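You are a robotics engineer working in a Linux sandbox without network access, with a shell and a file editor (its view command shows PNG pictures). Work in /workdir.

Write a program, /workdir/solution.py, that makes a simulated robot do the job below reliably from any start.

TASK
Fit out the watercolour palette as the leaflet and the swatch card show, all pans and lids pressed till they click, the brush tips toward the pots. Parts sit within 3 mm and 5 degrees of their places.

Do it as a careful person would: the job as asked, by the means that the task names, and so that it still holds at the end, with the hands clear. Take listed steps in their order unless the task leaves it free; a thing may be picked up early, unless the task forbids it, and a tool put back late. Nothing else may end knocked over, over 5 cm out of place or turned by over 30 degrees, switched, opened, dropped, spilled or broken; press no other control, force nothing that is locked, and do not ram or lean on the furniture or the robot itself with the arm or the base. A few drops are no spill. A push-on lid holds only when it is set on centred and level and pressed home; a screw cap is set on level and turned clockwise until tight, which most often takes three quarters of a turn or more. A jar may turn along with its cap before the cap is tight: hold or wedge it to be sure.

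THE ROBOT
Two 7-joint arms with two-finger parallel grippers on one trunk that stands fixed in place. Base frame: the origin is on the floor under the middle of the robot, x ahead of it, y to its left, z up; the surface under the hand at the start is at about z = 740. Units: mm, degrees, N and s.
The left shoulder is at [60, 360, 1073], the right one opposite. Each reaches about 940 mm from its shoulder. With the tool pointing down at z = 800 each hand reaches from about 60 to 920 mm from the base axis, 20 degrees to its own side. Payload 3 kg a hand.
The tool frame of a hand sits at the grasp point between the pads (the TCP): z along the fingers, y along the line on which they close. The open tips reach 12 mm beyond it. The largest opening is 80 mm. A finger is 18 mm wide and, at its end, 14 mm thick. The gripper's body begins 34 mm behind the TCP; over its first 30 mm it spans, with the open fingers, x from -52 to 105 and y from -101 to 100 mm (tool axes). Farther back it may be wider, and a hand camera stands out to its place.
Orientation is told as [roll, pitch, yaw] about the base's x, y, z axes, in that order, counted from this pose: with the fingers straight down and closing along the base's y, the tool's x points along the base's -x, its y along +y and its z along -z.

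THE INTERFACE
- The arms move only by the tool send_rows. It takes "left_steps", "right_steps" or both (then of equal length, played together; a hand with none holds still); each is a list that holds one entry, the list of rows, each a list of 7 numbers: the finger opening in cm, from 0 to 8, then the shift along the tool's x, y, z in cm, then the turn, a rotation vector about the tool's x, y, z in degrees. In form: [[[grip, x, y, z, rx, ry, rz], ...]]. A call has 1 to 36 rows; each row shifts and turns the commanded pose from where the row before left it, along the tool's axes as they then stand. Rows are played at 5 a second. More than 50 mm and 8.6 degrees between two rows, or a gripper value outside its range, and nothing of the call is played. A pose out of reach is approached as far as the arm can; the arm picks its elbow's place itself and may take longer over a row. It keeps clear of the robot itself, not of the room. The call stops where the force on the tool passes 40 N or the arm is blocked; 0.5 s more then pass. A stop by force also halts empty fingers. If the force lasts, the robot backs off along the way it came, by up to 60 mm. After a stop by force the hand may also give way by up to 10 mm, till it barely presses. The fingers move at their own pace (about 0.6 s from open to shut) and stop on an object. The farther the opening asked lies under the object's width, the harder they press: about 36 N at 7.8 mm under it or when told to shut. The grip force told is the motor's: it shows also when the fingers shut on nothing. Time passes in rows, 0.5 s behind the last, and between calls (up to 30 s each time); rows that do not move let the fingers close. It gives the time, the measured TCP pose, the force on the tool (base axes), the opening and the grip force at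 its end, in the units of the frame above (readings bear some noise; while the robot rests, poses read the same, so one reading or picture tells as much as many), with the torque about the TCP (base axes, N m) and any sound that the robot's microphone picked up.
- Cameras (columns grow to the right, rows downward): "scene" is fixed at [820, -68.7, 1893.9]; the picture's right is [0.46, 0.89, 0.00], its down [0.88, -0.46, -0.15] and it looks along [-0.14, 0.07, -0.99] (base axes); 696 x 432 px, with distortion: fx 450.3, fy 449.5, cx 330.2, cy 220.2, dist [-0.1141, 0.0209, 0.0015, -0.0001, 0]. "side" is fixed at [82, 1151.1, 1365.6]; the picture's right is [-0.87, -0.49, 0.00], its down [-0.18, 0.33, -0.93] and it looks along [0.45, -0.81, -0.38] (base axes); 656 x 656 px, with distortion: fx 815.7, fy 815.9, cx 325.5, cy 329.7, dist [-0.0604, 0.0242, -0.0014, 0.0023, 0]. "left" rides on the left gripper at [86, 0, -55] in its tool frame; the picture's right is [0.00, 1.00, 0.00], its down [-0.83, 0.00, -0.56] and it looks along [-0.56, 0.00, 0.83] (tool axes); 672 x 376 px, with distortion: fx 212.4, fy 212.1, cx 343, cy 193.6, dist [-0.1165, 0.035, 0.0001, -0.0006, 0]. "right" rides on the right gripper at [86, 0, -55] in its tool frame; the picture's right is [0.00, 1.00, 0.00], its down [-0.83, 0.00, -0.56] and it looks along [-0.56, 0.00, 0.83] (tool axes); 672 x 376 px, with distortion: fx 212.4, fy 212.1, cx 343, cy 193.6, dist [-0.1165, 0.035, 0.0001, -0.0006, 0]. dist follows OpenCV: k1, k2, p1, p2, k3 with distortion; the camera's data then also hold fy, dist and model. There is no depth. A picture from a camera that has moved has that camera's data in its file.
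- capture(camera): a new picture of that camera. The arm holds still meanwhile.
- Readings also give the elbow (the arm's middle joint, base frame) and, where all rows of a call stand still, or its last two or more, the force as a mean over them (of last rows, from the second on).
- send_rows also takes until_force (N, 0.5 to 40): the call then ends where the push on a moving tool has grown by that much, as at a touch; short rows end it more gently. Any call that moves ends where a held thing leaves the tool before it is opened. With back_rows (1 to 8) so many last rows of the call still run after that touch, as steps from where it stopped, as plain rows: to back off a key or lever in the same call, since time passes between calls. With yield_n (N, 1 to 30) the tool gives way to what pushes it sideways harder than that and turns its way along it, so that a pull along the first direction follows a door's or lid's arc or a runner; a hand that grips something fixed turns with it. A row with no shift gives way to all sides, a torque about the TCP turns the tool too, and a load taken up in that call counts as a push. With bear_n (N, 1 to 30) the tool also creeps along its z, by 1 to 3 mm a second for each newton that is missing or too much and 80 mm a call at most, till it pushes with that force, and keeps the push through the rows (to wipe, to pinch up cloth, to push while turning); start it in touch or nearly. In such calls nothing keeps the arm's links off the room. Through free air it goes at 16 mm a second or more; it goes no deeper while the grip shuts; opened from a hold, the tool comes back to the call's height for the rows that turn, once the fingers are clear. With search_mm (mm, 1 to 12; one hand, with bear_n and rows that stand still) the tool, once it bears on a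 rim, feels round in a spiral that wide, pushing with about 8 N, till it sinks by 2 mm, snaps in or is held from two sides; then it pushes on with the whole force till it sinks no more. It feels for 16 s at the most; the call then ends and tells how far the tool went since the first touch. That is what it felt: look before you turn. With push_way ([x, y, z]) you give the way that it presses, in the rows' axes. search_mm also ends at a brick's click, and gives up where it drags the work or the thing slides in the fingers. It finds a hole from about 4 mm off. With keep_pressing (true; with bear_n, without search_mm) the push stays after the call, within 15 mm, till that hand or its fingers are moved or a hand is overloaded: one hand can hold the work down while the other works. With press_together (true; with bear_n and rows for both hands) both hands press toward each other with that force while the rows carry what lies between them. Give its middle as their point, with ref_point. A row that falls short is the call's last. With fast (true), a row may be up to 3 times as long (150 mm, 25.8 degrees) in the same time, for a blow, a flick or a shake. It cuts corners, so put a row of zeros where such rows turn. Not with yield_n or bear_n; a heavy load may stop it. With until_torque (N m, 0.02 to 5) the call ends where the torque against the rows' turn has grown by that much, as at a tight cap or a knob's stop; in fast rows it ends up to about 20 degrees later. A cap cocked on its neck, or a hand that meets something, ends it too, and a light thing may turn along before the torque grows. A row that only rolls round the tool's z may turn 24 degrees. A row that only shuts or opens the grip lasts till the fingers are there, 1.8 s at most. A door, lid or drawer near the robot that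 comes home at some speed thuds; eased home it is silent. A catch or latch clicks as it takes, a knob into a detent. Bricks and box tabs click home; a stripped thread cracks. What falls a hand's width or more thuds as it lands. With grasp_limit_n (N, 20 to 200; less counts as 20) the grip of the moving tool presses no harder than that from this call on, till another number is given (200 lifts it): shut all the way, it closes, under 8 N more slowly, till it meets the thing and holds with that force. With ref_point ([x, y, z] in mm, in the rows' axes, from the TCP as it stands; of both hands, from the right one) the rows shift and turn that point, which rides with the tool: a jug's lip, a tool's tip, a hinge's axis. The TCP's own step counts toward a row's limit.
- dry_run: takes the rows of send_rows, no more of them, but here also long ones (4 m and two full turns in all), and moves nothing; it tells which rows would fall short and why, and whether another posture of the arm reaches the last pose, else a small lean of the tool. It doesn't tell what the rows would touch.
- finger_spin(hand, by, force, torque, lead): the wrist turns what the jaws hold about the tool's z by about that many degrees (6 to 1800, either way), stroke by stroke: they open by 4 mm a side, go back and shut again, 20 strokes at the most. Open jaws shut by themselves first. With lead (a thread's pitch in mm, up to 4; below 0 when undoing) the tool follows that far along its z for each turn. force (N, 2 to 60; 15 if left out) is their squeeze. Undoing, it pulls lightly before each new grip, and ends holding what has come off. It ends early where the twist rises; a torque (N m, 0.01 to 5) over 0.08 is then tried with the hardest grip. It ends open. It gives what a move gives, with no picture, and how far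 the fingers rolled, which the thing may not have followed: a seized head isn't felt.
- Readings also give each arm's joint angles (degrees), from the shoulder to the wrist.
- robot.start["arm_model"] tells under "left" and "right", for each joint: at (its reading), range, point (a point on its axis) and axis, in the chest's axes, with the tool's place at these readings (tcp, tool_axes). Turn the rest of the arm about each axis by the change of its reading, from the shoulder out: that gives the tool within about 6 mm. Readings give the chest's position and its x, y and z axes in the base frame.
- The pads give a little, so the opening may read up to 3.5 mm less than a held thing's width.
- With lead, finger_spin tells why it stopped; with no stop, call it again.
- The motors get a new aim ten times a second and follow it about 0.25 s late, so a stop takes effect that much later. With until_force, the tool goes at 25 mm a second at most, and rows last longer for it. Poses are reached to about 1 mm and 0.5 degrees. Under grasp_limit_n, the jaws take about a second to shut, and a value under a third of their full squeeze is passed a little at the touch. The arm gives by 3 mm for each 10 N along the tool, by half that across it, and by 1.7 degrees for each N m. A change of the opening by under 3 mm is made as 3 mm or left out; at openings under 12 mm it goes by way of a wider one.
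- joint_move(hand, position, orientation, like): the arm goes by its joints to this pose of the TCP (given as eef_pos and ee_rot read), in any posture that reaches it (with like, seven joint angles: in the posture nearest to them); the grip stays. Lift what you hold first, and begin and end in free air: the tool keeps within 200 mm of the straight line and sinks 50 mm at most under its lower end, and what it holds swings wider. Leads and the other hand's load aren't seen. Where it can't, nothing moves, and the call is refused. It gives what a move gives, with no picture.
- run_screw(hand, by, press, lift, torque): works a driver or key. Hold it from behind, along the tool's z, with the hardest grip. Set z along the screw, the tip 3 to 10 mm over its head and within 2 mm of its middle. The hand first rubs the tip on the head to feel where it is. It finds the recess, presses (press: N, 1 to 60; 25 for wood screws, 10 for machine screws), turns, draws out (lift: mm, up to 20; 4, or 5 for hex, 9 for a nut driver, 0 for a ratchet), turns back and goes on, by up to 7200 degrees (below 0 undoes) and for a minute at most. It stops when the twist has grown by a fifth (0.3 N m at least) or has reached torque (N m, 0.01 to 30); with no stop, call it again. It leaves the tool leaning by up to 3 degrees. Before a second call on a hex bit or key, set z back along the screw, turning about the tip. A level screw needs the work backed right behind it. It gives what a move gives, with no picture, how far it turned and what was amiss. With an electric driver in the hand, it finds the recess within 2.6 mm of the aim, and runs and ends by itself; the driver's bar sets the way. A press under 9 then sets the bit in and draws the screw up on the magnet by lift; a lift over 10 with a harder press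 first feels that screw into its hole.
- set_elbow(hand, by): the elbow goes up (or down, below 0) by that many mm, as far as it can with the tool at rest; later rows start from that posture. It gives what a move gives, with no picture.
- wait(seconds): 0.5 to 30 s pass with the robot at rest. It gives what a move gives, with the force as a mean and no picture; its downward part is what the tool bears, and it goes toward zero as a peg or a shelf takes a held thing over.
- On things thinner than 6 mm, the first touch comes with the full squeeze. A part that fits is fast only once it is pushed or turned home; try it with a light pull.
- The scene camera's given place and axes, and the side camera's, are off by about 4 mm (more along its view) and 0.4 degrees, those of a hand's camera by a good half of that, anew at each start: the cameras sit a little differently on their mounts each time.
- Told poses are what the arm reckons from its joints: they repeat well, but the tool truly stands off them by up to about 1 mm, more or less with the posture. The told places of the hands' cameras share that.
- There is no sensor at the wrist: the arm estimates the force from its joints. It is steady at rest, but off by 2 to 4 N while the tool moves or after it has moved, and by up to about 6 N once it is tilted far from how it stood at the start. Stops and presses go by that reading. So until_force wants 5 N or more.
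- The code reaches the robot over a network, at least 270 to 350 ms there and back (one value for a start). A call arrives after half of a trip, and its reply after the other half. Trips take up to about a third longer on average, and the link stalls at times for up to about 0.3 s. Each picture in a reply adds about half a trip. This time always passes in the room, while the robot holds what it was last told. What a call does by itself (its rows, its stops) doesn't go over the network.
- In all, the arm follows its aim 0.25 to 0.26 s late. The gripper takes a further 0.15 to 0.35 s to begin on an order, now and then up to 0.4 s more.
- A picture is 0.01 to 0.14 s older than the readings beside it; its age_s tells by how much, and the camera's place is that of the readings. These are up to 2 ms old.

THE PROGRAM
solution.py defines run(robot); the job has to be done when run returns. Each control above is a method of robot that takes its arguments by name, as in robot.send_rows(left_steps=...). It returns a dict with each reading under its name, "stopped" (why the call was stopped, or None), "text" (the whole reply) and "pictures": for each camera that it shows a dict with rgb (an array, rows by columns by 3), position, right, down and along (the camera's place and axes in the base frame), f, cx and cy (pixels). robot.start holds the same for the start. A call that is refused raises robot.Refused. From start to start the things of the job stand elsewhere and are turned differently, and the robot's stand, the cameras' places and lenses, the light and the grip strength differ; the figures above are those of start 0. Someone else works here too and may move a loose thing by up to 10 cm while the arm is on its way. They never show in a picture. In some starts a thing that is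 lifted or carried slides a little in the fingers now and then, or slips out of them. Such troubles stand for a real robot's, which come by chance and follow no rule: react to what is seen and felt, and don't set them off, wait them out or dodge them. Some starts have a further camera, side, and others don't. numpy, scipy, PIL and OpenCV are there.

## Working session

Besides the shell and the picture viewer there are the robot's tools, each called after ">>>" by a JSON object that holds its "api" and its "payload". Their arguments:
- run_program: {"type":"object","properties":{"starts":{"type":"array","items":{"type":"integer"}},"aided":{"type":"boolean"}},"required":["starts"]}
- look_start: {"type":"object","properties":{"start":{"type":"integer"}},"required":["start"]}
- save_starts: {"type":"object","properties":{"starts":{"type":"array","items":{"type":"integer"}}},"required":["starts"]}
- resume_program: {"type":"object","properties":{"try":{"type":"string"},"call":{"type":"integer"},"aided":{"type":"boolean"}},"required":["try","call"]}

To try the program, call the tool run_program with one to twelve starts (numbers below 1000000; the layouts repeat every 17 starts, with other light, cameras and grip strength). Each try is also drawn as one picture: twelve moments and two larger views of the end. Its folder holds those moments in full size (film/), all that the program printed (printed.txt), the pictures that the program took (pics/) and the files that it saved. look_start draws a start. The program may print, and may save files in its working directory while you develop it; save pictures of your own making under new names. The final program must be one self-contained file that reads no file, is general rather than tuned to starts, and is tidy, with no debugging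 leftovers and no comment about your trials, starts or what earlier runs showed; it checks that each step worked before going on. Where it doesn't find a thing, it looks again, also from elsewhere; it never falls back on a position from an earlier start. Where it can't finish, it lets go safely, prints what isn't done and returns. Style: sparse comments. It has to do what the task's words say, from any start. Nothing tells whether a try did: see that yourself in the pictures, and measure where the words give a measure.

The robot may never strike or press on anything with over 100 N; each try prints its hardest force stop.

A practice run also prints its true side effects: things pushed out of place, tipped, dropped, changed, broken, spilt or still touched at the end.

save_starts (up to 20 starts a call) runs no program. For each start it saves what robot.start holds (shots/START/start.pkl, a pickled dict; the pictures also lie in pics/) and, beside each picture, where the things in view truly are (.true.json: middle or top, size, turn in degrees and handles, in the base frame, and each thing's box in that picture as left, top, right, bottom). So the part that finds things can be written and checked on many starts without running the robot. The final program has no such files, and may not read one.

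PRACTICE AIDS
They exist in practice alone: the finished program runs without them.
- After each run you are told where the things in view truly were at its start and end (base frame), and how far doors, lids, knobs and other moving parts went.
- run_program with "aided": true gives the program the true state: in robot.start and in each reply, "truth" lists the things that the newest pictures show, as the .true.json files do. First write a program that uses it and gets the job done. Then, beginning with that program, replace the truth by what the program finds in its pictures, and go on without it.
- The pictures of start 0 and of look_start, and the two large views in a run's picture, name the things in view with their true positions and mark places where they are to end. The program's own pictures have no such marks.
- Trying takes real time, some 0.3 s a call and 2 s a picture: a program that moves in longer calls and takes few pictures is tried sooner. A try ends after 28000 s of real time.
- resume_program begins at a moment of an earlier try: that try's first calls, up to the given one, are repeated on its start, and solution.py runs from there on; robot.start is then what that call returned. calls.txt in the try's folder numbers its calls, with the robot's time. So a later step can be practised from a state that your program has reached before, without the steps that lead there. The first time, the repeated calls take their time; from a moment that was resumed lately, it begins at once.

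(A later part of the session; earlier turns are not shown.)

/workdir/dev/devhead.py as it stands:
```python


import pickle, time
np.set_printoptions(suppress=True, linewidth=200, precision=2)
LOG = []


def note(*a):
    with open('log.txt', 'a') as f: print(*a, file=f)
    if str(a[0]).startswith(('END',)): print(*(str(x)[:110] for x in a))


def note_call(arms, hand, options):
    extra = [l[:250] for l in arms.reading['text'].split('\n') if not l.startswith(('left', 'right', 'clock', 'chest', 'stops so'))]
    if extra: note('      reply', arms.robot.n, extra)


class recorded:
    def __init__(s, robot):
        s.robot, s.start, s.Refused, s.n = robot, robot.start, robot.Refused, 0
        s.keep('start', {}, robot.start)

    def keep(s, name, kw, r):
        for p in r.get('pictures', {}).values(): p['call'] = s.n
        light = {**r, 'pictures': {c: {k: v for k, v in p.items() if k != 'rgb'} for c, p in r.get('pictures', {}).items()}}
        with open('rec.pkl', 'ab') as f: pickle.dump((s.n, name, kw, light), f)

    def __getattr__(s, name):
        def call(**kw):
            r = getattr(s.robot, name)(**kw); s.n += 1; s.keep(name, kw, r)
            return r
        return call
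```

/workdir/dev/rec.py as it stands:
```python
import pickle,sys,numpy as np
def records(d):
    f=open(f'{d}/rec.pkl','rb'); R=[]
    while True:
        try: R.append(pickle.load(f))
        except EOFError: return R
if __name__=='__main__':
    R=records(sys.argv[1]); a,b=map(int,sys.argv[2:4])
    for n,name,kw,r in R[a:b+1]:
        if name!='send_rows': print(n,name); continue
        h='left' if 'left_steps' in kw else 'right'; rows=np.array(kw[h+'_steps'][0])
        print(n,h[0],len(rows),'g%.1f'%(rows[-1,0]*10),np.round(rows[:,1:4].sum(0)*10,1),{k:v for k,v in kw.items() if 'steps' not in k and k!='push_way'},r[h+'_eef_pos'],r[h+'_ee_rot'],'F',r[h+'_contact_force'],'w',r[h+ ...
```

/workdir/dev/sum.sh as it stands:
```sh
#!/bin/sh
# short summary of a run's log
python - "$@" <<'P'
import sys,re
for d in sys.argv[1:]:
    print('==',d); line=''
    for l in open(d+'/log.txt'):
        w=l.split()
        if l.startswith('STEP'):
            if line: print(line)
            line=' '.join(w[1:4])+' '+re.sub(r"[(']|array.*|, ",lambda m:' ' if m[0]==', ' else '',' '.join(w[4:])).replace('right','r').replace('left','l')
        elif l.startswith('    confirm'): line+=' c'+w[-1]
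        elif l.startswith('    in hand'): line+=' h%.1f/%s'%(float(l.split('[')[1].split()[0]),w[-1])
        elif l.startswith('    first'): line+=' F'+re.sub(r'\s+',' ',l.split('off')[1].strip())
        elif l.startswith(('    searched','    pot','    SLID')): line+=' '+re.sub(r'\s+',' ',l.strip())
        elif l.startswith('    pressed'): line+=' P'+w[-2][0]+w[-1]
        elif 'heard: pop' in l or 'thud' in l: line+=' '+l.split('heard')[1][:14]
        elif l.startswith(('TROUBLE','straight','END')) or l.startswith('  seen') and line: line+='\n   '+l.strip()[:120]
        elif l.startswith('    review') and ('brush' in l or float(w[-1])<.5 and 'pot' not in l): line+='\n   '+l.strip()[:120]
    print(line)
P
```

```bash
cd /workdir; ls runs/013_start5 runs/013_start5/film | tr '\n' ' '; dev/sum.sh runs/013_start5 runs/013_start6
```

```text
runs/013_start5: calls.txt film film.png log.txt pics printed.txt rec.pkl solution.py  runs/013_start5/film: 00_0s.png 01_28s.png 02_54s.png 03_125s.png 04_174s.png 05_247s.png 06_306s.png 07_426s.png 08_592s.png 09_769s.png 10_854s.png 11_978s.png == runs/013_start5
 c0.62
yellow pan 129.6 r 180 0 0  c0.87 h-1.8/0.74 h0.0/0.38 h0.4/0.43 F[ 1.31 0.71 -1.49] -0.59 PT-1.79
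orange pan 164.6 l 0 0 0  c0.85 h-0.4/0.62 h0.7/0.57 h-0.3/0.53 F[ 0.87 0.08 -0.74] 0.5 PT-0.9
red pan 200.3 r 0 0 0  c0.82 h0.2/0.49
   TROUBLE 104 stopped in row 10 (right hand): the held thing left the tool; the commanded pose is now the measured one
   TROUBLE 105 the red pan is not in the hand
   seen pan [616.52 -97.6  740.   174.97] 1.56 [0.75 0.82 0.21] 1
red pan 242.7 l 90 0 0  c0.83
red pan 275.3 l 180 0 0  c0.84 h0.2/0.61 h0.1/0.63 h0.0/0.68 F[ 0.9 0.26 -0.67] 0.4 PT-0.9
pink pan 306.0 l 90 -20 0  c0.74
pink pan 334.4 r 0 0 0  c0.62 h-0.2/0.69 h4.7/0.33 SLID [-0.38 0.33 15.31] h-0.7/0.56 F[ 1.08 0.17 -1.07] -0.25 PT-1.35
purple pan 377.9 l 180 0 0  c0.88 h0.3/0.54 h0.3/0.65 h0.5/0.75 F[ 0.12 0.12 -0.25] 0.62 PT-0.49
blue pan 414.6 r 0 0 0  c0.83 h-0.5/0.63 h2.9/0.41 SLID [-0.67 0.44 14.07] h0.4/0.64 F[ 0.91 0.1 -1.35] -0.46 PT-0.46
teal pan 450.4 l 180 0 0  c0.75 h0.3/0.62 h0.0/0.62 h0.0/0.51 F[ 0.45 -0.28 -0.15] -0.15 PT-1.06
green pan 489.5 l 180 0 0  c0.74 h0.1/0.44 h-0.1/0.55 h-0.0/0.7 F[ 0.56 -0.85 3.26] 3.35 searched [-2.75 -0.68 -0.73] -0.64 PT-0.64
beige pan 523.6 r 270 20 0  c0.65
beige pan 554.3 r 180 0 0  c0.76 h-1.2/0.67 h0.3/0.62 h0.2/0.63 F[-0.42 0.64 -0.04] 0.03 PT-1.27
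brown pan 586.0 l 270 20 0  c0.81
brown pan 616.9 l 0 0 0  c0.77 h-0.3/0.66 h-0.0/0.77 h-0.1/0.67 F[-0.38 0.12 0.12] 0.2 PT-0.9
grey pan 649.4 l 180 0 0  c0.76 h-1.2/0.75 h0.1/0.67 h-0.1/0.61 F[-0.06 0.24 0.3 ] 0.45 PT-0.55
black pan 680.6 r 0 0 0  c0.76 h-1.4/0.55 h0.3/0.67 h0.1/0.62 F[ 0.57 -0.41 -0.05] 0.1 PT-1.11
blue pot 719.7 r 30 20 0  c0.71
blue pot 749.0 l 195 0 0  c0.64 h-2.3/0.77 h0.5/0.65 h0.3/0.75 F[ 0.27 0.07 -0.06] 0.44 PF0.44
green pot 786.1 r 30 0 0  c0.65 h-0.6/0.84 h0.3/0.78 h-0.4/0.77 F[ 1.58 -0.17 -0.32] 0.25 PF0.15
blue lid 825.5 r 165 0 0  c0.83 h0.2/0.74 h0.2/0.54 pot [-0.19 -0.28] 0.65 h0.3/0.6 pot [-0.18 -0.41] 0.7 F[-1.76 -0.31 7.22] 7.25 searched [-1.14 -0. -0.77] -0.74 PT-0.74
green lid 857.6 r 120 0 0  c0.82 h-0.6/0.65 h1.0/0.63 pot [-0.01 -0.02] 0.74 h0.5/0.62 pot [-0.17 -0.14] 0.76 F[-0.59 -1.26 -0.11] 0.2 PT-0.61
red brush 889.4 l 180 0 0  c0.68 h-1.0/0.59 h0.1/0.61 h0.1/0.47 F[0.7 0.18 0.03] -0.01 PF-0.11
   review red brush [483] [ 0.2  -0.08  0.  ] 0.19 0.74
black brush 928.3 l 180 0 0  c0.76 h-0.8/0.71 h0.0/0.67 h0.0/0.66 F[ 0.33 0.07 -0.1 ] -0.35 PF-0.35
   review black brush [504] [0.01 0.14 0.  ] 0.16 0.77
   review black brush [507, 509] [0.38 0.26 0.  ] 0.06 0.76
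   review red brush [507, 509] [0.36 0.18 0.  ] 0.13 0.83
   END [] 18 977.9
== runs/013_start6
 c0.49
yellow pan 132.8 r 180 0 0  c0.59 h-2.5/0.35 h0.2/0.24 h0.3/0.41 F[0.39 0.23 0.42] 1.48 PF0.19
yellow pan 185.3 r 0 0 0  c0.47
yellow pan 214.7 r 180 0 0  c0.63 h-0.9/0.62 h-0.2/0.45 h0.2/0.62 F[ 1.17 -0.22 -1.92] -0.8 PT-0.8
orange pan 245.3 l 0 10 0  c0.69
orange pan 276.7 r 0 0 0  c0.79 h-0.0/0.46 h-0.1/0.41 h-0.4/0.46 F[ 1.04 -0.07 -2.27] -1.1 PT-1.1
red pan 310.8 r 0 0 0  c0.81 h-0.9/0.59 h-0.2/0.54 h-0.2/0.71 F[ 0.99 -0.34 -1.41] -0.34 PT-1.44
pink pan 343.2 l 0 0 0  c0.78 h-0.4/0.47 h-0.1/0.41 h0.0/0.37 F[ 1.09 -0.58 2.2 ] 3.5 searched [-3.17 0.53 -0.51] 0.8 PT-1.1
purple pan 384.8 l 0 0 0  c0.7 h0.1/0.67 h0.5/0.66 h0.3/0.64 F[ 0.57 -0.14 2.39] 3.25 searched [-4.32 0.6 -0.81] 0.05 PT-1.25
blue pan 425.6 r 0 10 0  c0.69
blue pan 455.9 r 180 0 0  c0.78 h-2.0/0.59 h0.2/0.57 h-0.1/0.6 F[ 2.13 0.46 -1.77] -0.86 PT-2.17
teal pan 490.0 l 180 0 0  c0.84 h-0.9/0.61 h0.1/0.67 h-0.1/0.68 F[-0.19 -0.11 -0.7 ] -0.2 PT-1.29
green pan 530.4 r 0 0 0  c0.75 h-0.8/0.51 h-0.1/0.64 h0.1/0.6 F[ 1.41 0. -0.13] 0.25 PT-0.84
beige pan 566.7 r 180 0 0  c0.72 h-1.4/0.29 h0.1/0.49 h-0.2/0.46 F[ 1.25 0.17 -1.02] -0.7 PT-1.78
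brown pan 600.1 l 0 0 0  c0.75 h-0.8/0.69 h-0.2/0.53 h-0.1/0.72 F[ 1.12 -0.33 -0.39] 0.2 PT-1.1
grey pan 635.3 l 180 -35 0  c0.63
grey pan 665.2 l 0 0 0  c0.62 h-1.4/0.53 h0.2/0.65 h-0.1/0.55 F[ 0.34 -0.78 2.15] 2.49 searched [ 4.92 0.04 -0.85] -0.51 PT-1.89
black pan 706.2 r 270 10 0  c0.8
black pan 737.9 r 0 0 0  c0.56 h-0.8/0.66 h0.6/0.46 h0.7/0.53 F[ 0.48 -0.23 -0.08] 0.15 PT-1.35
blue pot 771.3 r 0 10 0  c0.71
blue pot 802.7 r 180 0 0  c0.7 h-0.3/0.79 h-0.1/0.61 h0.1/0.59 F[ 0.63 -0.68 -0.08] 0.45 PF0.35
green pot 836.6 r 135 0 0  c0.58 h-1.2/0.71 h0.3/0.81 h0.1/0.79 F[ 1.16 -0.61 -0.53] 0.09 PF-0.01
blue lid 869.0 r 135 0 0  c0.77 h-1.9/0.7 h0.0/0.67 pot [ 0.8 -0.36] 0.79 h0.1/0.67 pot [ 0.73 -0.54] 0.82 F[ 0.45 -0.21 -0.44] 0.71 PT-3.08
green lid 901.4 r 135 0 0  c0.73 h0.3/0.55 h-0.0/0.51 pot [ 0.15 -0.54] 0.72 h0.2/0.55 pot [ 0.22 -0.29] 0.75 F[-0.15 -0.13 0.78] 0.95 PT-0.85
red brush 932.4 l 180 0 0  c0.66 h-0.5/0.65 h-0.1/0.61 h0.2/0.53 F[ 0.23 0.02 -0.36] 0.15 PF-0.05
   review red brush [503] [ 1.   -0.06  0.  ] 0.27 0.69
black brush 971.6 l 180 0 0  c0.66 h-0.3/0.64 h-0.0/0.59 h-0.0/0.6 F[ 0.93 0.16 -0.92] -0.5 PF-0.7
   review black brush [525] [0.13 0.13 0.  ] 0.02 0.61
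   review black brush [528, 530] [0.23 0.14 0.  ] 0.02 0.73
   review red brush [528, 530] [0.83 0.19 0.  ] 0.05 0.78
   END [] 18 1022.9
```

```bash
cd /workdir; grep -A48 'STEP yellow pan 132' runs/013_start6/log.txt | grep -v slack | cut -c1-190;  grep -B3 -A3 'TROUBLE 104' runs/013_start5/log.txt | cut -c1-200;  python dev/rec.py runs/013_start5 103 104 | cut -c1-250
```

```text
STEP yellow pan 132.8 ('right', 180, 0, 0, array([739.  , -48.08, 752.  , 184.5 ]))
      move left [ 822.08  228.26  920.   -179.8   -19.6     0.  ] miss [-1.1   0.5  -0.91] [-0.   0.1  0. ]
      move left [600. 540. 920.  -0.   0.   0.] miss [ 0.08  0.66 -0.71] [ 0.1 -0.1 -0.1]
      move right [ 818.49 -550.96  843.2   -58.93    0.      0.  ] miss [-0.43  0.25 -0.4 ] [ 0.1   0.1  -0.03]
    confirm yellow pan [59] [ 818.81 -550.59  740.    121.03    0.      0.  ] moved [ 0.32  0.37  0.   -0.04] 0.59
      move right [ 818.81 -550.59  798.    -58.97    0.      0.  ] miss [ 0.06 -0.05  1.03] [0.1  0.1  0.03]
      move right [ 818.81 -550.59  758.2   -58.97    0.      0.  ] miss [ 0.26 -0.95  0.93] [0.1  0.1  0.03]
      move right [ 818.81 -550.59  758.2   -58.97    0.      0.  ] miss [ 0.26 -0.45  1.13] [ 0.   -0.4   0.03]
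    gripped 28.8 25.1 offset [ 0.62  0.   13.32]
    in hand 65 [-2.49  0.24  0.02] 0.35
      move right [ 818.97 -551.08  806.32  -59.      0.4     0.  ] miss [ 0.    0.5  -1.05] [-0. -0. -0.]
      move right [737.14 -48.35 806.32   4.5    0.     0.  ] miss [0.32 0.07 1.55] [-0.1 -0.1  0.4]
    in hand 68 [ 0.2  -0.28 -0.  ] 0.24
    palette [68] [618.91  -3.4  740.69 184.12  -0.22  -0.07] 0.49
      move right [736.51 -47.63 778.92   4.12   0.     0.  ] miss [ 0.15 -0.53 -0.6 ] [-0.1  -0.1  -0.48]
    in hand 70 [ 0.27  0.24 -0.  ] 0.41
    palette [68, 70] [618.93  -3.36 740.72 184.13  -0.29  -0.06] 0.49
      move right [736.68 -47.62 775.42   4.13   0.     0.  ] miss [ 0.31  0.01 -0.1 ] [0.1  0.4  0.03]
      bear 7 {} [737.19 -47.32 772.83   3.6   -0.6   -0.1 ] [0.1, 0.7, 7.0] False
    first yellow pan off [0.39 0.23 0.42] 1.48
      bear 22 {} [737.79 -46.92 771.53   3.5   -0.4   -0.2 ] [0.5, -0.8, 22.0] False
    pressed yellow pan False 0.19
      bear 4.0 {} [736.59 -47.82 771.73   3.6   -0.8    0.2 ] [2.1, -1.0, 2.9] False
      move right [735.69 -48.42 799.38   3.6   -0.8    0.2 ] miss [-0.2   0.1  -0.36] [-0. -0. -0.]
      move right [738.13 -47.47 782.38   3.6    0.     0.  ] miss [ 0.07 -0.04 -0.46] [-0.2 -0.2 -0. ]
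      bear 20 {} [738.59 -47.32 779.33   3.6    0.4    0.  ] [-2.4, -2.9, 20.6] False
      bear 30 {} [738.99 -47.12 779.03   3.8   -1.2   -0.2 ] [0.7, 0.5, 30.0] False
      bear 4.0 {} [735.89 -48.22 779.43   3.3   -3.2    0.2 ] [0.6, -0.2, 5.1] False
      move right [735.89 -48.22 807.38   3.3   -3.2    0.2 ] miss [-0.1  -1.2  -3.76] [0.  0.1 0. ]
STEP yellow pan 185.3 ('right', 0, 0, 0, array([ 730. , -150. ,  740. , -176.4]))
      move right [735.86 -48.62 855.58   3.3   -3.23   0.2 ] miss [-0.27 -0.5  -2.86] [0.   0.07 0.  ]
      move right [738.13 -47.47 855.58 183.6    0.     0.  ] miss [-0.53 -0.74 -1.96] [-0.2  0.2  0.1]
    confirm yellow pan [85] [ 735.93  -48.19  752.38 -180.49    0.      0.  ] moved [-2.2  -0.71  0.   -4.09] 0.47
      move right [735.93 -48.19 800.58 179.51   0.     0.  ] miss [ 0.12  0.   -0.1 ] [ 0.2  -0.2  -0.19]
      move right [735.93 -48.19 770.58 179.51   0.     0.  ] miss [-0.28  0.6   0.2 ] [ 0.2  -0.2  -0.19]
    gripped 29.3 24.8 offset [ 0.33  0.   12.39]
      move right [735.83 -47.99 805.39 179.57   0.07  -0.07] miss [-0.09  0.   -0.52] [ 0.13 -0.13 -0.13]
      move right [ 729.67 -150.02  805.39  183.6     0.      0.  ] miss [0.67 0.13 0.58] [0. 0. 0.]
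      move right [ 729.67 -150.02  766.39  183.6     0.      0.  ] miss [-0.83  0.43  0.08] [0. 0. 0.]
      bear 6 {} [ 729.35 -149.49  762.88  183.6    -0.1     0.  ] [-2.2, -1.8, 6.4] False
      bear 4.0 {} [ 729.05 -149.79  762.88  183.1     0.2     0.1 ] [-1.3, -0.3, 2.8] False
      move right [ 729.05 -149.79  791.48  183.1     0.2     0.1 ] miss [ 0.4  -0.1  -1.11] [0. 0. 0.]
STEP yellow pan 214.7 ('right', 180, 0, 0, array([738.41, -47.36, 752.  , 184.13]))
      move right [ 729.18 -149.82  843.2   183.1     0.2     0.1 ] miss [ 0.07  0.13 -0.82] [0. 0. 0.]
    in hand 102 [0.18 0.   0.  ] 0.49
      move right [ 565.84 -341.98  804.76   26.6     0.      0.  ] miss [-0.3  0.3 -0. ] [ 0.   0.1 -0. ]
      reply 104 ['stopped in row 10 (right hand): the held thing left the tool; the commanded pose is now the measured one']
TROUBLE 104 stopped in row 10 (right hand): the held thing left the tool; the commanded pose is now the measured one
TROUBLE 105 the red pan is not in the hand
      move right [626.44 -46.08 928.92 -11.5    0.     0.1 ] miss [-0.4  -0.5   0.04] [-0.1  0.  -0.1]
      move right [599.96  14.59 928.92 -60.   -20.     0.  ] miss [ 0.48 -0.66 -0.16] [-0.07  0.2   0.19]
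103 r 3 g0.0 [  0.    0.  -46.3] {} [565.9, -341.4, 804.6] [0.0, 0.1, 26.6] F [0.1, 0.2, -1.0] w 28.8 32.9 t 218.2 []
104 r 11 g0.0 [-108.6  297.8   -0. ] {} [626.8, -45.8, 805.3] [0.1, 0.0, -11.5] F [0.5, 0.0, -0.3] w 0.0 25.4 t 221.1 ['stopped in row 10 (right hand): the held thing left the tool; the commanded pose is now the measured one']
```

```bash
cd /workdir; wc -l src/*.py; cat build.sh
```

```text
  198 src/1_model.py
  131 src/2_view.py
  115 src/3_fit.py
  145 src/4_find.py
  151 src/5_arms.py
  163 src/6_room.py
  236 src/7_bench.py
  226 src/8_job.py
 1365 total
#!/bin/sh
# dev build (with logging) unless "final" is given
cd /workdir
if [ "$1" = final ]; then cat src/[0-9]*.py | grep -v '#D$' > ${2:-solution.py}; else cat src/[0-9]*.py dev/devhead.py > solution.py; fi
python -m py_compile ${2:-solution.py}
```

```bash
cd /workdir; cat src/1_model.py src/2_view.py src/3_fit.py
```

```text
"""Fits out the watercolour palette: pans row by row, pots, lids, brushes.

Millimetres and degrees in the base frame. A pose is x, y, z of a thing's foot, its yaw and its tilt about x and y.
The palette's own axes are u (toward the pots) and v (toward the back row).
"""
from copy import copy
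from dataclasses import dataclass, field, replace
from itertools import chain, islice, product

import cv2
import numpy as np
from scipy.optimize import linear_sum_assignment
from scipy.spatial.transform import Rotation

TABLE = 740.0
HANDS = ('left', 'right')
DOWN = np.diag([-1.0, 1.0, -1.0])
UP = np.array([0.0, 0.0, 1.0])
CAMERA = np.array([85.6, 0.0, -54.55])

# The order of the swatch card, as the leaflet lays it out.
COLOURS = ('yellow', 'orange', 'red', 'pink', 'purple', 'blue', 'teal', 'green', 'beige', 'brown', 'grey', 'black')
WELLS = {c: (-116.0 + 27.0 * (i % 6), 52.5 - 54.0 * (i // 6)) for i, c in enumerate(COLOURS)}
RINGS = {'blue': (97.0, 52.4), 'green': (97.0, -7.6)}
CLIPS = {'red': (-37.3, -46.6), 'black': (-37.3, -74.6)}
PLATE, WALL, RING, CLIP = 11.0, 14.6, 18.0, 25.5
STANDS = {'leaflet': (424.0, 301.0), 'card': (244.0, 154.0)}
SLOPE = np.array([np.sin(0.5), 0.0, np.cos(0.5)])
REST = 13.0
OPEN = 10.0
EASED = 4.0

# Logarithms of red, green and blue, against those of a grey table in the same light.
TINTS = dict(zip(COLOURS, np.array([
    (0.62, 0.47, -0.93), (0.62, 0.0, -0.98), (0.44, -0.72, -0.79), (0.6, -0.04, 0.23), (-0.09, -0.59, 0.13), (-0.7, -0.39, 0.32),
    (-0.85, 0.12, 0.07), (-0.48, 0.12, -0.73), (0.45, 0.26, -0.11), (-0.08, -0.45, -0.76), (0.02, 0.02, 0.04), (-0.69, -0.73, -0.77)])))


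def turn(yaw):
    c, s = np.cos(np.radians(yaw)), np.sin(np.radians(yaw))
    return np.array([[c, -s, 0.0], [s, c, 0.0], [0.0, 0.0, 1.0]])


def rotation(vector):
    return cv2.Rodrigues(np.radians(np.asarray(vector, float)))[0]


def tool_axes(yaw, lean, roll):
    """Lean tips the fingers away from the camera's side, about the line on which they close; roll tips that line."""
    return turn(yaw) @ rotation([0, -lean, 0]) @ rotation([roll, 0, 0]) @ DOWN


def turn_between(axes, other):
    return Rotation.from_matrix(axes.T @ other).as_rotvec(degrees=True)


def wrap(angle, period=360.0):
    return (angle + period / 2) % period - period / 2


def pose_at(x, y, z=TABLE, yaw=0.0):
    return np.array([x, y, z, yaw, 0.0, 0.0])


def axes_of(pose):
    return rotation([pose[4], pose[5], 0]) @ turn(pose[3])


def placed(points, pose):
    return np.asarray(points, float) @ axes_of(pose).T + pose[:3]


def box(xs, ys, zs):
    return np.array([(x, y, z) for x in xs for y in ys for z in zs], float)


def edge(start, end, spacing, facing=0, bright=0):
    """Rows of an outline: point, tangent, the side from which it shows (1 outer, -1 inner), its brighter side (1 inner)."""
    start, end = np.array(start, float), np.array(end, float)
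    length = np.linalg.norm(end - start)
    way = (end - start) / length
    along = np.linspace(0.07 * length, 0.93 * length, max(2, round(length / spacing)))
    return np.array([(*(start + way * t), *way, facing, bright) for t in along])


def polygon(corners, spacing, facing=0, bright=0):
    return np.vstack([edge(corners[i - 1], corners[i], spacing, facing, bright) for i in range(len(corners))])


def rectangle(x, y, z, width, length, spacing, facing=0, bright=0):
    return polygon([(x + i * width / 2, y + j * length / 2, z) for i, j in ((-1, -1), (1, -1), (1, 1), (-1, 1))], spacing, facing, bright)


def circle(x, y, z, radius, count, facing=0, bright=0):
    angles = np.arange(count) * 2 * np.pi / count
    return np.array([(x + radius * c, y + radius * s, z, -s, c, 0, facing, bright) for c, s in zip(np.cos(angles), np.sin(angles))])


def palette_outline():
    rows = [rectangle(0, 0, PLATE, 285, 180, 3, 0, 1)]
    for v in (52.5, -1.5):
        rows += [rectangle(-48.5, v, WALL, 165.3, 37.4, 4, -1, -1), rectangle(-48.5, v, PLATE, 165.3, 37.4, 4, 1, -1)]
    for u, v in WELLS.values():
        rows += [rectangle(u, v, WALL, 21.1, 31.2, 4, 1, 1), rectangle(u, v, PLATE, 21.1, 31.2, 4, -1, 1)]
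    for u, v in RINGS.values():
        rows += [circle(u, v, RING, 24, 40, -1, -1), circle(u, v, PLATE, 24, 40, 1, -1),
                 circle(u, v, RING, 20.6, 40, 1, 1), circle(u, v, PLATE, 20.6, 40, -1, 1)]
    return np.vstack(rows)


def brush_outline():
    """About the point midway between its two supports, with the tip toward x."""
    rows = []
    for s in (-1, 1):
        side = [(-72, 2.5 * s, 5), (-58, 5 * s, 5), (53, 5 * s, 5), (78, 4.3 * s, 5), (88, 4.8 * s, 5), (105, 0.5 * s, 5)]
        rows += [edge(a, b, 3) for a, b in zip(side, side[1:])]
    rows += [edge((x, -half, z), (x, half, z), 0.4) for x, half, z in ((-72.4, 2, 5), (53.6, 3, 9.6), (78.5, 2.5, 9))]
    return np.vstack(rows)


def stand_corners(width, length):
    return np.array([(0, side * width / 2, 2) + SLOPE * up * length for side, up in ((1, 0), (-1, 0), (-1, 1), (1, 1))])


@dataclass(eq=False)
class Kind:
    name: str
    places: dict
    outline: np.ndarray
    body: np.ndarray      # corners of its hull
    patch: np.ndarray     # points that show its colour
    around: np.ndarray    # points of the table beside it
    period: float         # it looks the same when turned by this much
    grip: float           # the TCP's height over its foot
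    seat: float           # its foot's height over the table, in its place
    rim: float            # the height of the rim that it is lowered into
    release: float        # how far the fingers may open there
    press: float
    clicks: bool

    @property
    def height(self):
        return self.body[:, 2].max()


def rings(z, *radii):
    return np.vstack([circle(0, 0, z, radius, 24)[:, :3] for radius in radii])


PALETTE = palette_outline()
PAN = Kind(
    'pan', WELLS,
    np.vstack([rectangle(0, 0, 12, 18, 28.1, 1.2, -1), rectangle(0, 0, 9.8, 18, 28.1, 1.2, 1), rectangle(0, 0, 0, 19, 29, 2.5, 1)]),
    box((-10, 10), (-15, 15), (0, 12)), box(range(-5, 6, 2), range(-9, 10, 2), (12,)), rings(0, 26, 32),
    period=180, grip=18.2, seat=12, rim=WALL, release=5, press=22, clicks=True)
POT = Kind(
    'pot', RINGS,
    np.vstack([circle(0, 0, 38.2, 20, 80, -1), circle(0, 0, 38.2, 18.2, 80, 1), circle(0, 0, 0, 19.6, 30, 1)]),
    np.vstack([rings(0, 20), rings(38, 20)]), rings(30, 12, 17), rings(0, 45, 52),
    period=15, grip=28, seat=11, rim=RING, release=10, press=10, clicks=False)
LID = Kind(
    'lid', RINGS,
    np.vstack([circle(0, 0, 12.5, 22.3, 90), circle(0, 0, 0, 21.7, 50, 1)]),
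    np.vstack([rings(0, 22.3), rings(12.5, 22.3)]), rings(12.5, 8, 15), rings(0, 34, 40),
    period=15, grip=15, seat=41, rim=49.2, release=9, press=20, clicks=True)
BRUSH = Kind(
    'brush', CLIPS, brush_outline(),
    box((-72.4, 106.5), (-5, 5), (0, 10)), box(range(-55, 50, 5), (-2, 2), (9,)), box(range(70, 125, 5), (-16, 16), (-REST,)),
    period=360, grip=13, seat=18, rim=CLIP, release=4, press=10, clicks=False)
KINDS = (PAN, POT, LID, BRUSH)


@dataclass(eq=False)
class Part:
    kind: Kind
    pose: np.ndarray
    colour: str = None
    looks: list = field(default_factory=list)    # for each picture: its weight, and how badly each colour fits
    barred: list = field(default_factory=list)   # grasps that have failed where it lies
    inspected: bool = False
    done: bool = False

    @property
    def name(self):
        return f'{self.colour} {self.kind.name}'

    @property
    def astray(self):
        """It lies on top of something, and need not lie level."""
        return self.pose[2] not in (TABLE, TABLE + REST)

    def hull(self):
        return placed(self.kind.body, self.pose)

    def misfits(self):
        return sum(weight * costs for weight, costs in self.looks) / sum(weight for weight, _ in self.looks)


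def finger_hulls(opening):
    hulls = [box((-50, 32), (-105, 105), (-60, -37))]
    for s in (-1, 1):
        y = s * opening / 2
        hulls.append(box((-10, 10), (y - s, y + 15 * s), (-6, 13.5)))
        hulls.append(np.vstack([box((-10, 10), (y + 6 * s, y + 16 * s), (0,)), box((-12, 12), (y + 10 * s, y + 28 * s), (-22,))]))
        hulls.append(box((-12, 12), (y + 4 * s, y + 28 * s), (-45, -22)))
    return hulls


class View:
    """A picture with its camera; mount is a shift and a turn in the camera's axes, and a shift of the whole arm."""

    def __init__(self, picture, mount, hand=None, tool=None, opening=80.0):
        self.rgb = np.asarray(picture['rgb'])[..., :3]
        self.image = cv2.GaussianBlur(self.rgb.astype(np.float32), (0, 0), 0.5)
        self.log = np.log(self.image + 14)
        self.focal = np.array([picture['f'], picture.get('fy', picture['f'])])
        self.centre = np.array([picture['cx'], picture['cy']])
        self.dist = np.asarray(picture.get('dist', np.zeros(5)), float)
        left, _, right = np.linalg.svd(np.array([picture['right'], picture['down'], picture['along']]).T)
        self.told = np.asarray(picture['position'], float), left @ right
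        self.hand = hand
        self.call = picture.get('call')  #D
        self.remount(mount)
        self.free = np.zeros(self.rgb.shape[:2], np.uint8)
        self.free[2:-2, 2:-2] = 1
        if tool is not None:
            for hull in finger_hulls(opening):
                self.cover(hull @ tool[1].T + tool[0], 3)

    def remount(self, mount):
        origin, axes = self.told
        self.origin, self.axes = origin + axes @ mount[:3] + mount[6:], axes @ rotation(mount[3:6])

    def project(self, points):
        d = (points - self.origin) @ self.axes
        depth = np.maximum(d[..., 2], 0.3 * np.hypot(d[..., 0], d[..., 1]) + 1e-6)
        x, y = d[..., 0] / depth, d[..., 1] / depth
        k1, k2, p1, p2, k3 = self.dist
        r2 = x * x + y * y
        scale = 1 + r2 * (k1 + r2 * (k2 + r2 * k3))
        u = x * scale + 2 * p1 * x * y + p2 * (r2 + 2 * x * x)
        v = y * scale + p1 * (r2 + 2 * y * y) + 2 * p2 * x * y
        return np.stack([u, v], -1) * self.focal + self.centre

    def cover(self, corners, margin=2):
        """Leaves out the pixels behind a convex body."""
        blend = np.linspace(0, 1, 7)[:, None, None, None]
        points = (corners[:, None] * blend + corners[None] * (1 - blend)).reshape(-1, 3)
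        points = points[(points - self.origin) @ self.axes[:, 2] > 5]
        if len(points) > 2:
            outline = cv2.convexHull(np.clip(self.project(points), -3000, 3000).round().astype(np.int32))
            cv2.fillConvexPoly(self.free, outline, 0)
            cv2.polylines(self.free, [outline], True, 0, 2 * margin)

    def without(self, hulls):
        view = copy(self)
        view.free = self.free.copy()
        for hull in hulls:
            view.cover(hull)
        return view

    def pick(self, image, pixels, mode=cv2.INTER_LINEAR):
        pixels = np.asarray(pixels, np.float32)
        if not pixels.size:
            return np.zeros(pixels.shape[:-1] + image.shape[2:], image.dtype)
        flat = pixels.reshape(-1, pixels.shape[-2], 2)
        out = cv2.remap(image, flat, None, mode, borderMode=cv2.BORDER_CONSTANT)
        return out.reshape(pixels.shape[:-1] + image.shape[2:])

    def sees(self, pixels):
        return self.pick(self.free, pixels, cv2.INTER_NEAREST) > 0

    def sharpness(self, points):
        """Pixels for each millimetre of a level surface, the poorer way."""
        d = points - self.origin
        reach = np.linalg.norm(d, axis=-1)
        return self.focal[0] * np.abs(d[..., 2]) / reach ** 2


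class Map:
    """Top view, at one height, of a piece of the table: edges (their angle doubled) and colours of several views."""

    def __init__(self, views, low, high, z, step=1.0):
        self.low, self.step = np.array(low[:2], float), step
        xs, ys = (np.arange(low[i], high[i], step, dtype=np.float32) for i in (0, 1))
        self.grid = np.stack([*np.meshgrid(xs, ys, indexing='ij'), np.full((len(xs), len(ys)), z, np.float32)], -1)
        shape = self.grid.shape[:2]
        self.edges, self.colour, self.weight = np.zeros(shape + (2,), np.float32), np.zeros(shape + (3,), np.float32), np.zeros(shape, np.float32)
        for view in views:
            self.add(view)
        self.edges /= self.weight[..., None] + 0.01
        self.colour /= self.weight[..., None] + 1e-6

    def add(self, view):
        coarse = self.grid[::8, ::8]
        rows, columns = np.nonzero(view.sees(view.project(coarse)) & (view.sharpness(coarse) > 0.25))
        if not len(rows):
            return
        part = np.s_[max(0, 8 * rows.min() - 8):8 * rows.max() + 9, max(0, 8 * columns.min() - 8):8 * columns.max() + 9]
        pixels = view.project(self.grid[part])
        weight = np.clip(view.sharpness(self.grid[part]) - 0.25, 0, 0.7) ** 2 * view.sees(pixels)
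        weight = cv2.erode(weight.astype(np.float32), np.ones((3, 3), np.uint8))
        image = cv2.GaussianBlur(view.pick(view.log, pixels), (0, 0), 0.7)
        gx, gy = cv2.Sobel(image, -1, 0, 1) / 8, cv2.Sobel(image, -1, 1, 0) / 8
        edges = np.stack([(gx * gx - gy * gy).mean(2), (2 * gx * gy).mean(2)], -1)
        edges /= np.linalg.norm(edges, axis=2, keepdims=True) + 0.04 ** 2
        self.edges[part] += edges * weight[..., None]
        self.colour[part] += image * weight[..., None]
        self.weight[part] += weight

    def kernel(self, points, values):
        cells = points[:, :2] / self.step
        half = int(np.abs(cells).max()) + 2
        kernel = np.zeros((2 * half + 1, 2 * half + 1), np.float32)
        base = np.floor(cells).astype(int)
        for corner in ((0, 0), (0, 1), (1, 0), (1, 1)):
            share = np.prod(1 - np.abs(cells - base - corner), axis=1)
            np.add.at(kernel, tuple((base + corner + half).T), values * share / len(points))
        return kernel

    def mean(self, image, points, values=1.0):
        return cv2.filter2D(image, -1, self.kernel(points, values), borderType=cv2.BORDER_CONSTANT)

    def support(self, points, tangents):
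        """For each place of an outline, how well the edges run along it."""
        doubled = 2 * np.arctan2(tangents[:, 1], tangents[:, 0])
        return -self.mean(self.edges[..., 0], points, np.cos(doubled)) - self.mean(self.edges[..., 1], points, np.sin(doubled))


class Trace:
    """How strong an edge one picture has at each offset across each visible point of an outline."""
    STEP = 0.25

    def __init__(self, view, outline, pose, reach):
        points, tangents = placed(outline[:, :3], pose), outline[:, 3:6] @ axes_of(pose).T
        rays = view.origin - points
        facing = outline[:, 6] * np.einsum('ij,ij->i', np.cross(tangents, axes_of(pose)[:, 2]), rays) / np.linalg.norm(rays, axis=1)
        pixels = view.project(points)
        ways = view.project(points + 0.2 * tangents) - pixels
        keep = view.sees(pixels) & (facing >= 0)
        self.view, self.outline, self.points, self.pixels = view, outline[keep], outline[keep, :3], pixels[keep]
        ways = ways[keep] / np.linalg.norm(ways[keep], axis=1, keepdims=True)
        self.normals = ways[:, ::-1] * [1, -1]
        self.offsets = np.arange(-reach, reach + 0.01, self.STEP)
        self.strength = np.zeros((len(ways), len(self.offsets)), np.float32)
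        if len(ways):
            across = self.pixels[:, None] + self.normals[:, None] * self.offsets[:, None]
            samples = [view.pick(view.image, across + ways[:, None] * k, cv2.INTER_CUBIC) for k in (-1.2, 0, 1.2)]
            profile = sum(samples) / 3
            slope = cv2.GaussianBlur(np.gradient(profile, self.STEP, axis=1), (7, 1), 1.3)
            slant = (samples[2] - samples[0]) / 2.4
            bright = self.outline[:, 7:8]
            strength = np.where(bright, bright * slope.mean(2), np.sqrt((slope ** 2).mean(2)))
            strength -= 0.5 * cv2.GaussianBlur(np.sqrt((slant ** 2).mean(2)), (7, 1), 1.5)
            self.strength = np.maximum(strength, 0) / (profile.mean((1, 2))[:, None] + 30) * view.sees(across)
        self.rows = np.arange(len(ways))

    def shifts(self, pose):
        return np.einsum('ij,ij->i', self.view.project(placed(self.points, pose)) - self.pixels, self.normals)

    def support(self, shifts):
        cells = np.clip(np.rint((shifts - self.offsets[0]) / self.STEP).astype(int), 0, len(self.offsets) - 1)
        strength = self.strength[self.rows, cells]
        return strength / (strength + 0.04)

    def nearest(self, shifts, width):
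        """The offset of the likeliest edge for each point, and its weight."""
        s = self.strength
        peak = np.zeros(s.shape, bool)
        peak[:, 1:-1] = (s[:, 1:-1] > s[:, :-2]) & (s[:, 1:-1] >= s[:, 2:]) & (s[:, :-2] > 0) & (s[:, 2:] > 0)
        likely = peak * s ** 2 / (s ** 2 + 0.025 ** 2) / (1 + ((self.offsets - shifts[:, None]) / width) ** 2) ** 2
        best = np.clip(likely.argmax(1), 1, len(self.offsets) - 2)
        before, at, after = (s[self.rows, best + k] for k in (-1, 0, 1))
        offsets = self.offsets[best] + self.STEP * np.clip((after - before) / (4 * at - 2 * before - 2 * after + 1e-9), -0.5, 0.5)
        return offsets, likely[self.rows, best]


def settle(traces, shifts, values, prior, spread, widest=2.5):
    """Robust least squares of the values that move the outlines; shifts(values) lists them for each trace."""
    free = np.flatnonzero(spread)
    base = shifts(values)
    slopes = np.stack([np.concatenate(shifts(values + 0.02 * np.eye(len(values))[i])) - np.concatenate(base) for i in free], 1) / 0.02
    splits = np.cumsum([len(b) for b in base])[:-1]
    base, change = np.concatenate(base), np.zeros(len(free))
    stiffness = 1 / np.asarray(spread, float)[free] ** 2
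    for width in np.maximum(widest * 0.8 ** np.arange(7), 1.0):
        found = [t.nearest(s, width) for t, s in zip(traces, np.split(base + slopes @ change, splits))]
        offsets, weights = (np.concatenate(part) for part in zip(*found))
        weighted = slopes.T * weights
        change = np.linalg.solve(weighted @ slopes + np.diag(stiffness), weighted @ (offsets - base) + stiffness * (prior - values)[free])
    values = values.copy()
    values[free] += change
    return values


def fit(views, outline, pose, spread, search=None):
    """The pose that lays an outline on the pictures' edges, and the share of it that they bear out, the poorer way.

    Spread tells how far each number of the pose may be off. Search is a range along the thing's x and y, and of its yaw,
    that is tried throughout.
    """
    pose = np.array(pose, float)
    if search:
        size = np.linalg.norm(outline[:, :2], axis=1).max()
        fine = max(0.7, max(search[:2]) / 12)
        steps = box(*(np.linspace(-r, r, 1 + 2 * int(np.ceil(r * k / fine))) for r, k in zip(search, (1, 1, np.radians(size)))))
        steps[:, :2] = steps[:, :2] @ turn(pose[3])[:2, :2].T
        score = np.zeros(len(steps))
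        for view in views:
            pixels = view.focal[0] / np.linalg.norm(view.origin - pose[:3]) * (max(search[:2]) + np.radians(size * search[2]))
            trace = Trace(view, outline[::1 + len(outline) // 300], pose, 3 + round(pixels))
            slopes = np.stack([trace.shifts(pose + np.eye(6)[i]) for i in (0, 1, 3)])
            score += trace.support(steps @ slopes).sum(1)
        pose[[0, 1, 3]] += steps[score.argmax()]
    prior = pose.copy()
    for _ in range(2):
        traces = [Trace(view, outline, pose, 4) for view in views]
        pose = settle(traces, lambda p: [t.shifts(p) for t in traces], pose, prior, spread)
    weights = np.concatenate([t.nearest(t.shifts(pose), 1.5)[1] for t in traces])
    lengthwise = np.abs(np.concatenate([t.outline[:, 4] for t in traces])) < 0.7
    return pose, min(float(weights[way].sum()) / max(way.sum(), 12) for way in (lengthwise, ~lengthwise))


def calibrate(views, palette, known):
    """Corrects each hand's camera mount and told place, so that all views agree on the palette."""
    values, prior = np.concatenate([palette, *known.values()]), np.concatenate([palette, np.zeros(18)])
    spread = np.array([20, 20, 0, 5, 0, 0] + 2 * [0.6, 0.6, 1.0, 0.1, 0.1, 0.1, 0.3, 0.3, 0.15])

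    def mounts(values):
        return dict(zip(HANDS, values[6:].reshape(2, 9)))

    def shifts(values):
        for trace in traces:
            trace.view.remount(mounts(values)[trace.view.hand])
        return [trace.shifts(values[:6]) for trace in traces]

    plate = rectangle(0, 0, PLATE, 285, 180, 5, 0, 1)
    for outline, reach in ((plate, 10), (plate, 6), (PALETTE, 4), (PALETTE, 4)):
        traces = [Trace(view, outline, values[:6], reach) for view in views]
        values = settle(traces, shifts, values, prior, spread, 0.6 * reach)
        shifts(values)
    return values[:6], mounts(values)
```

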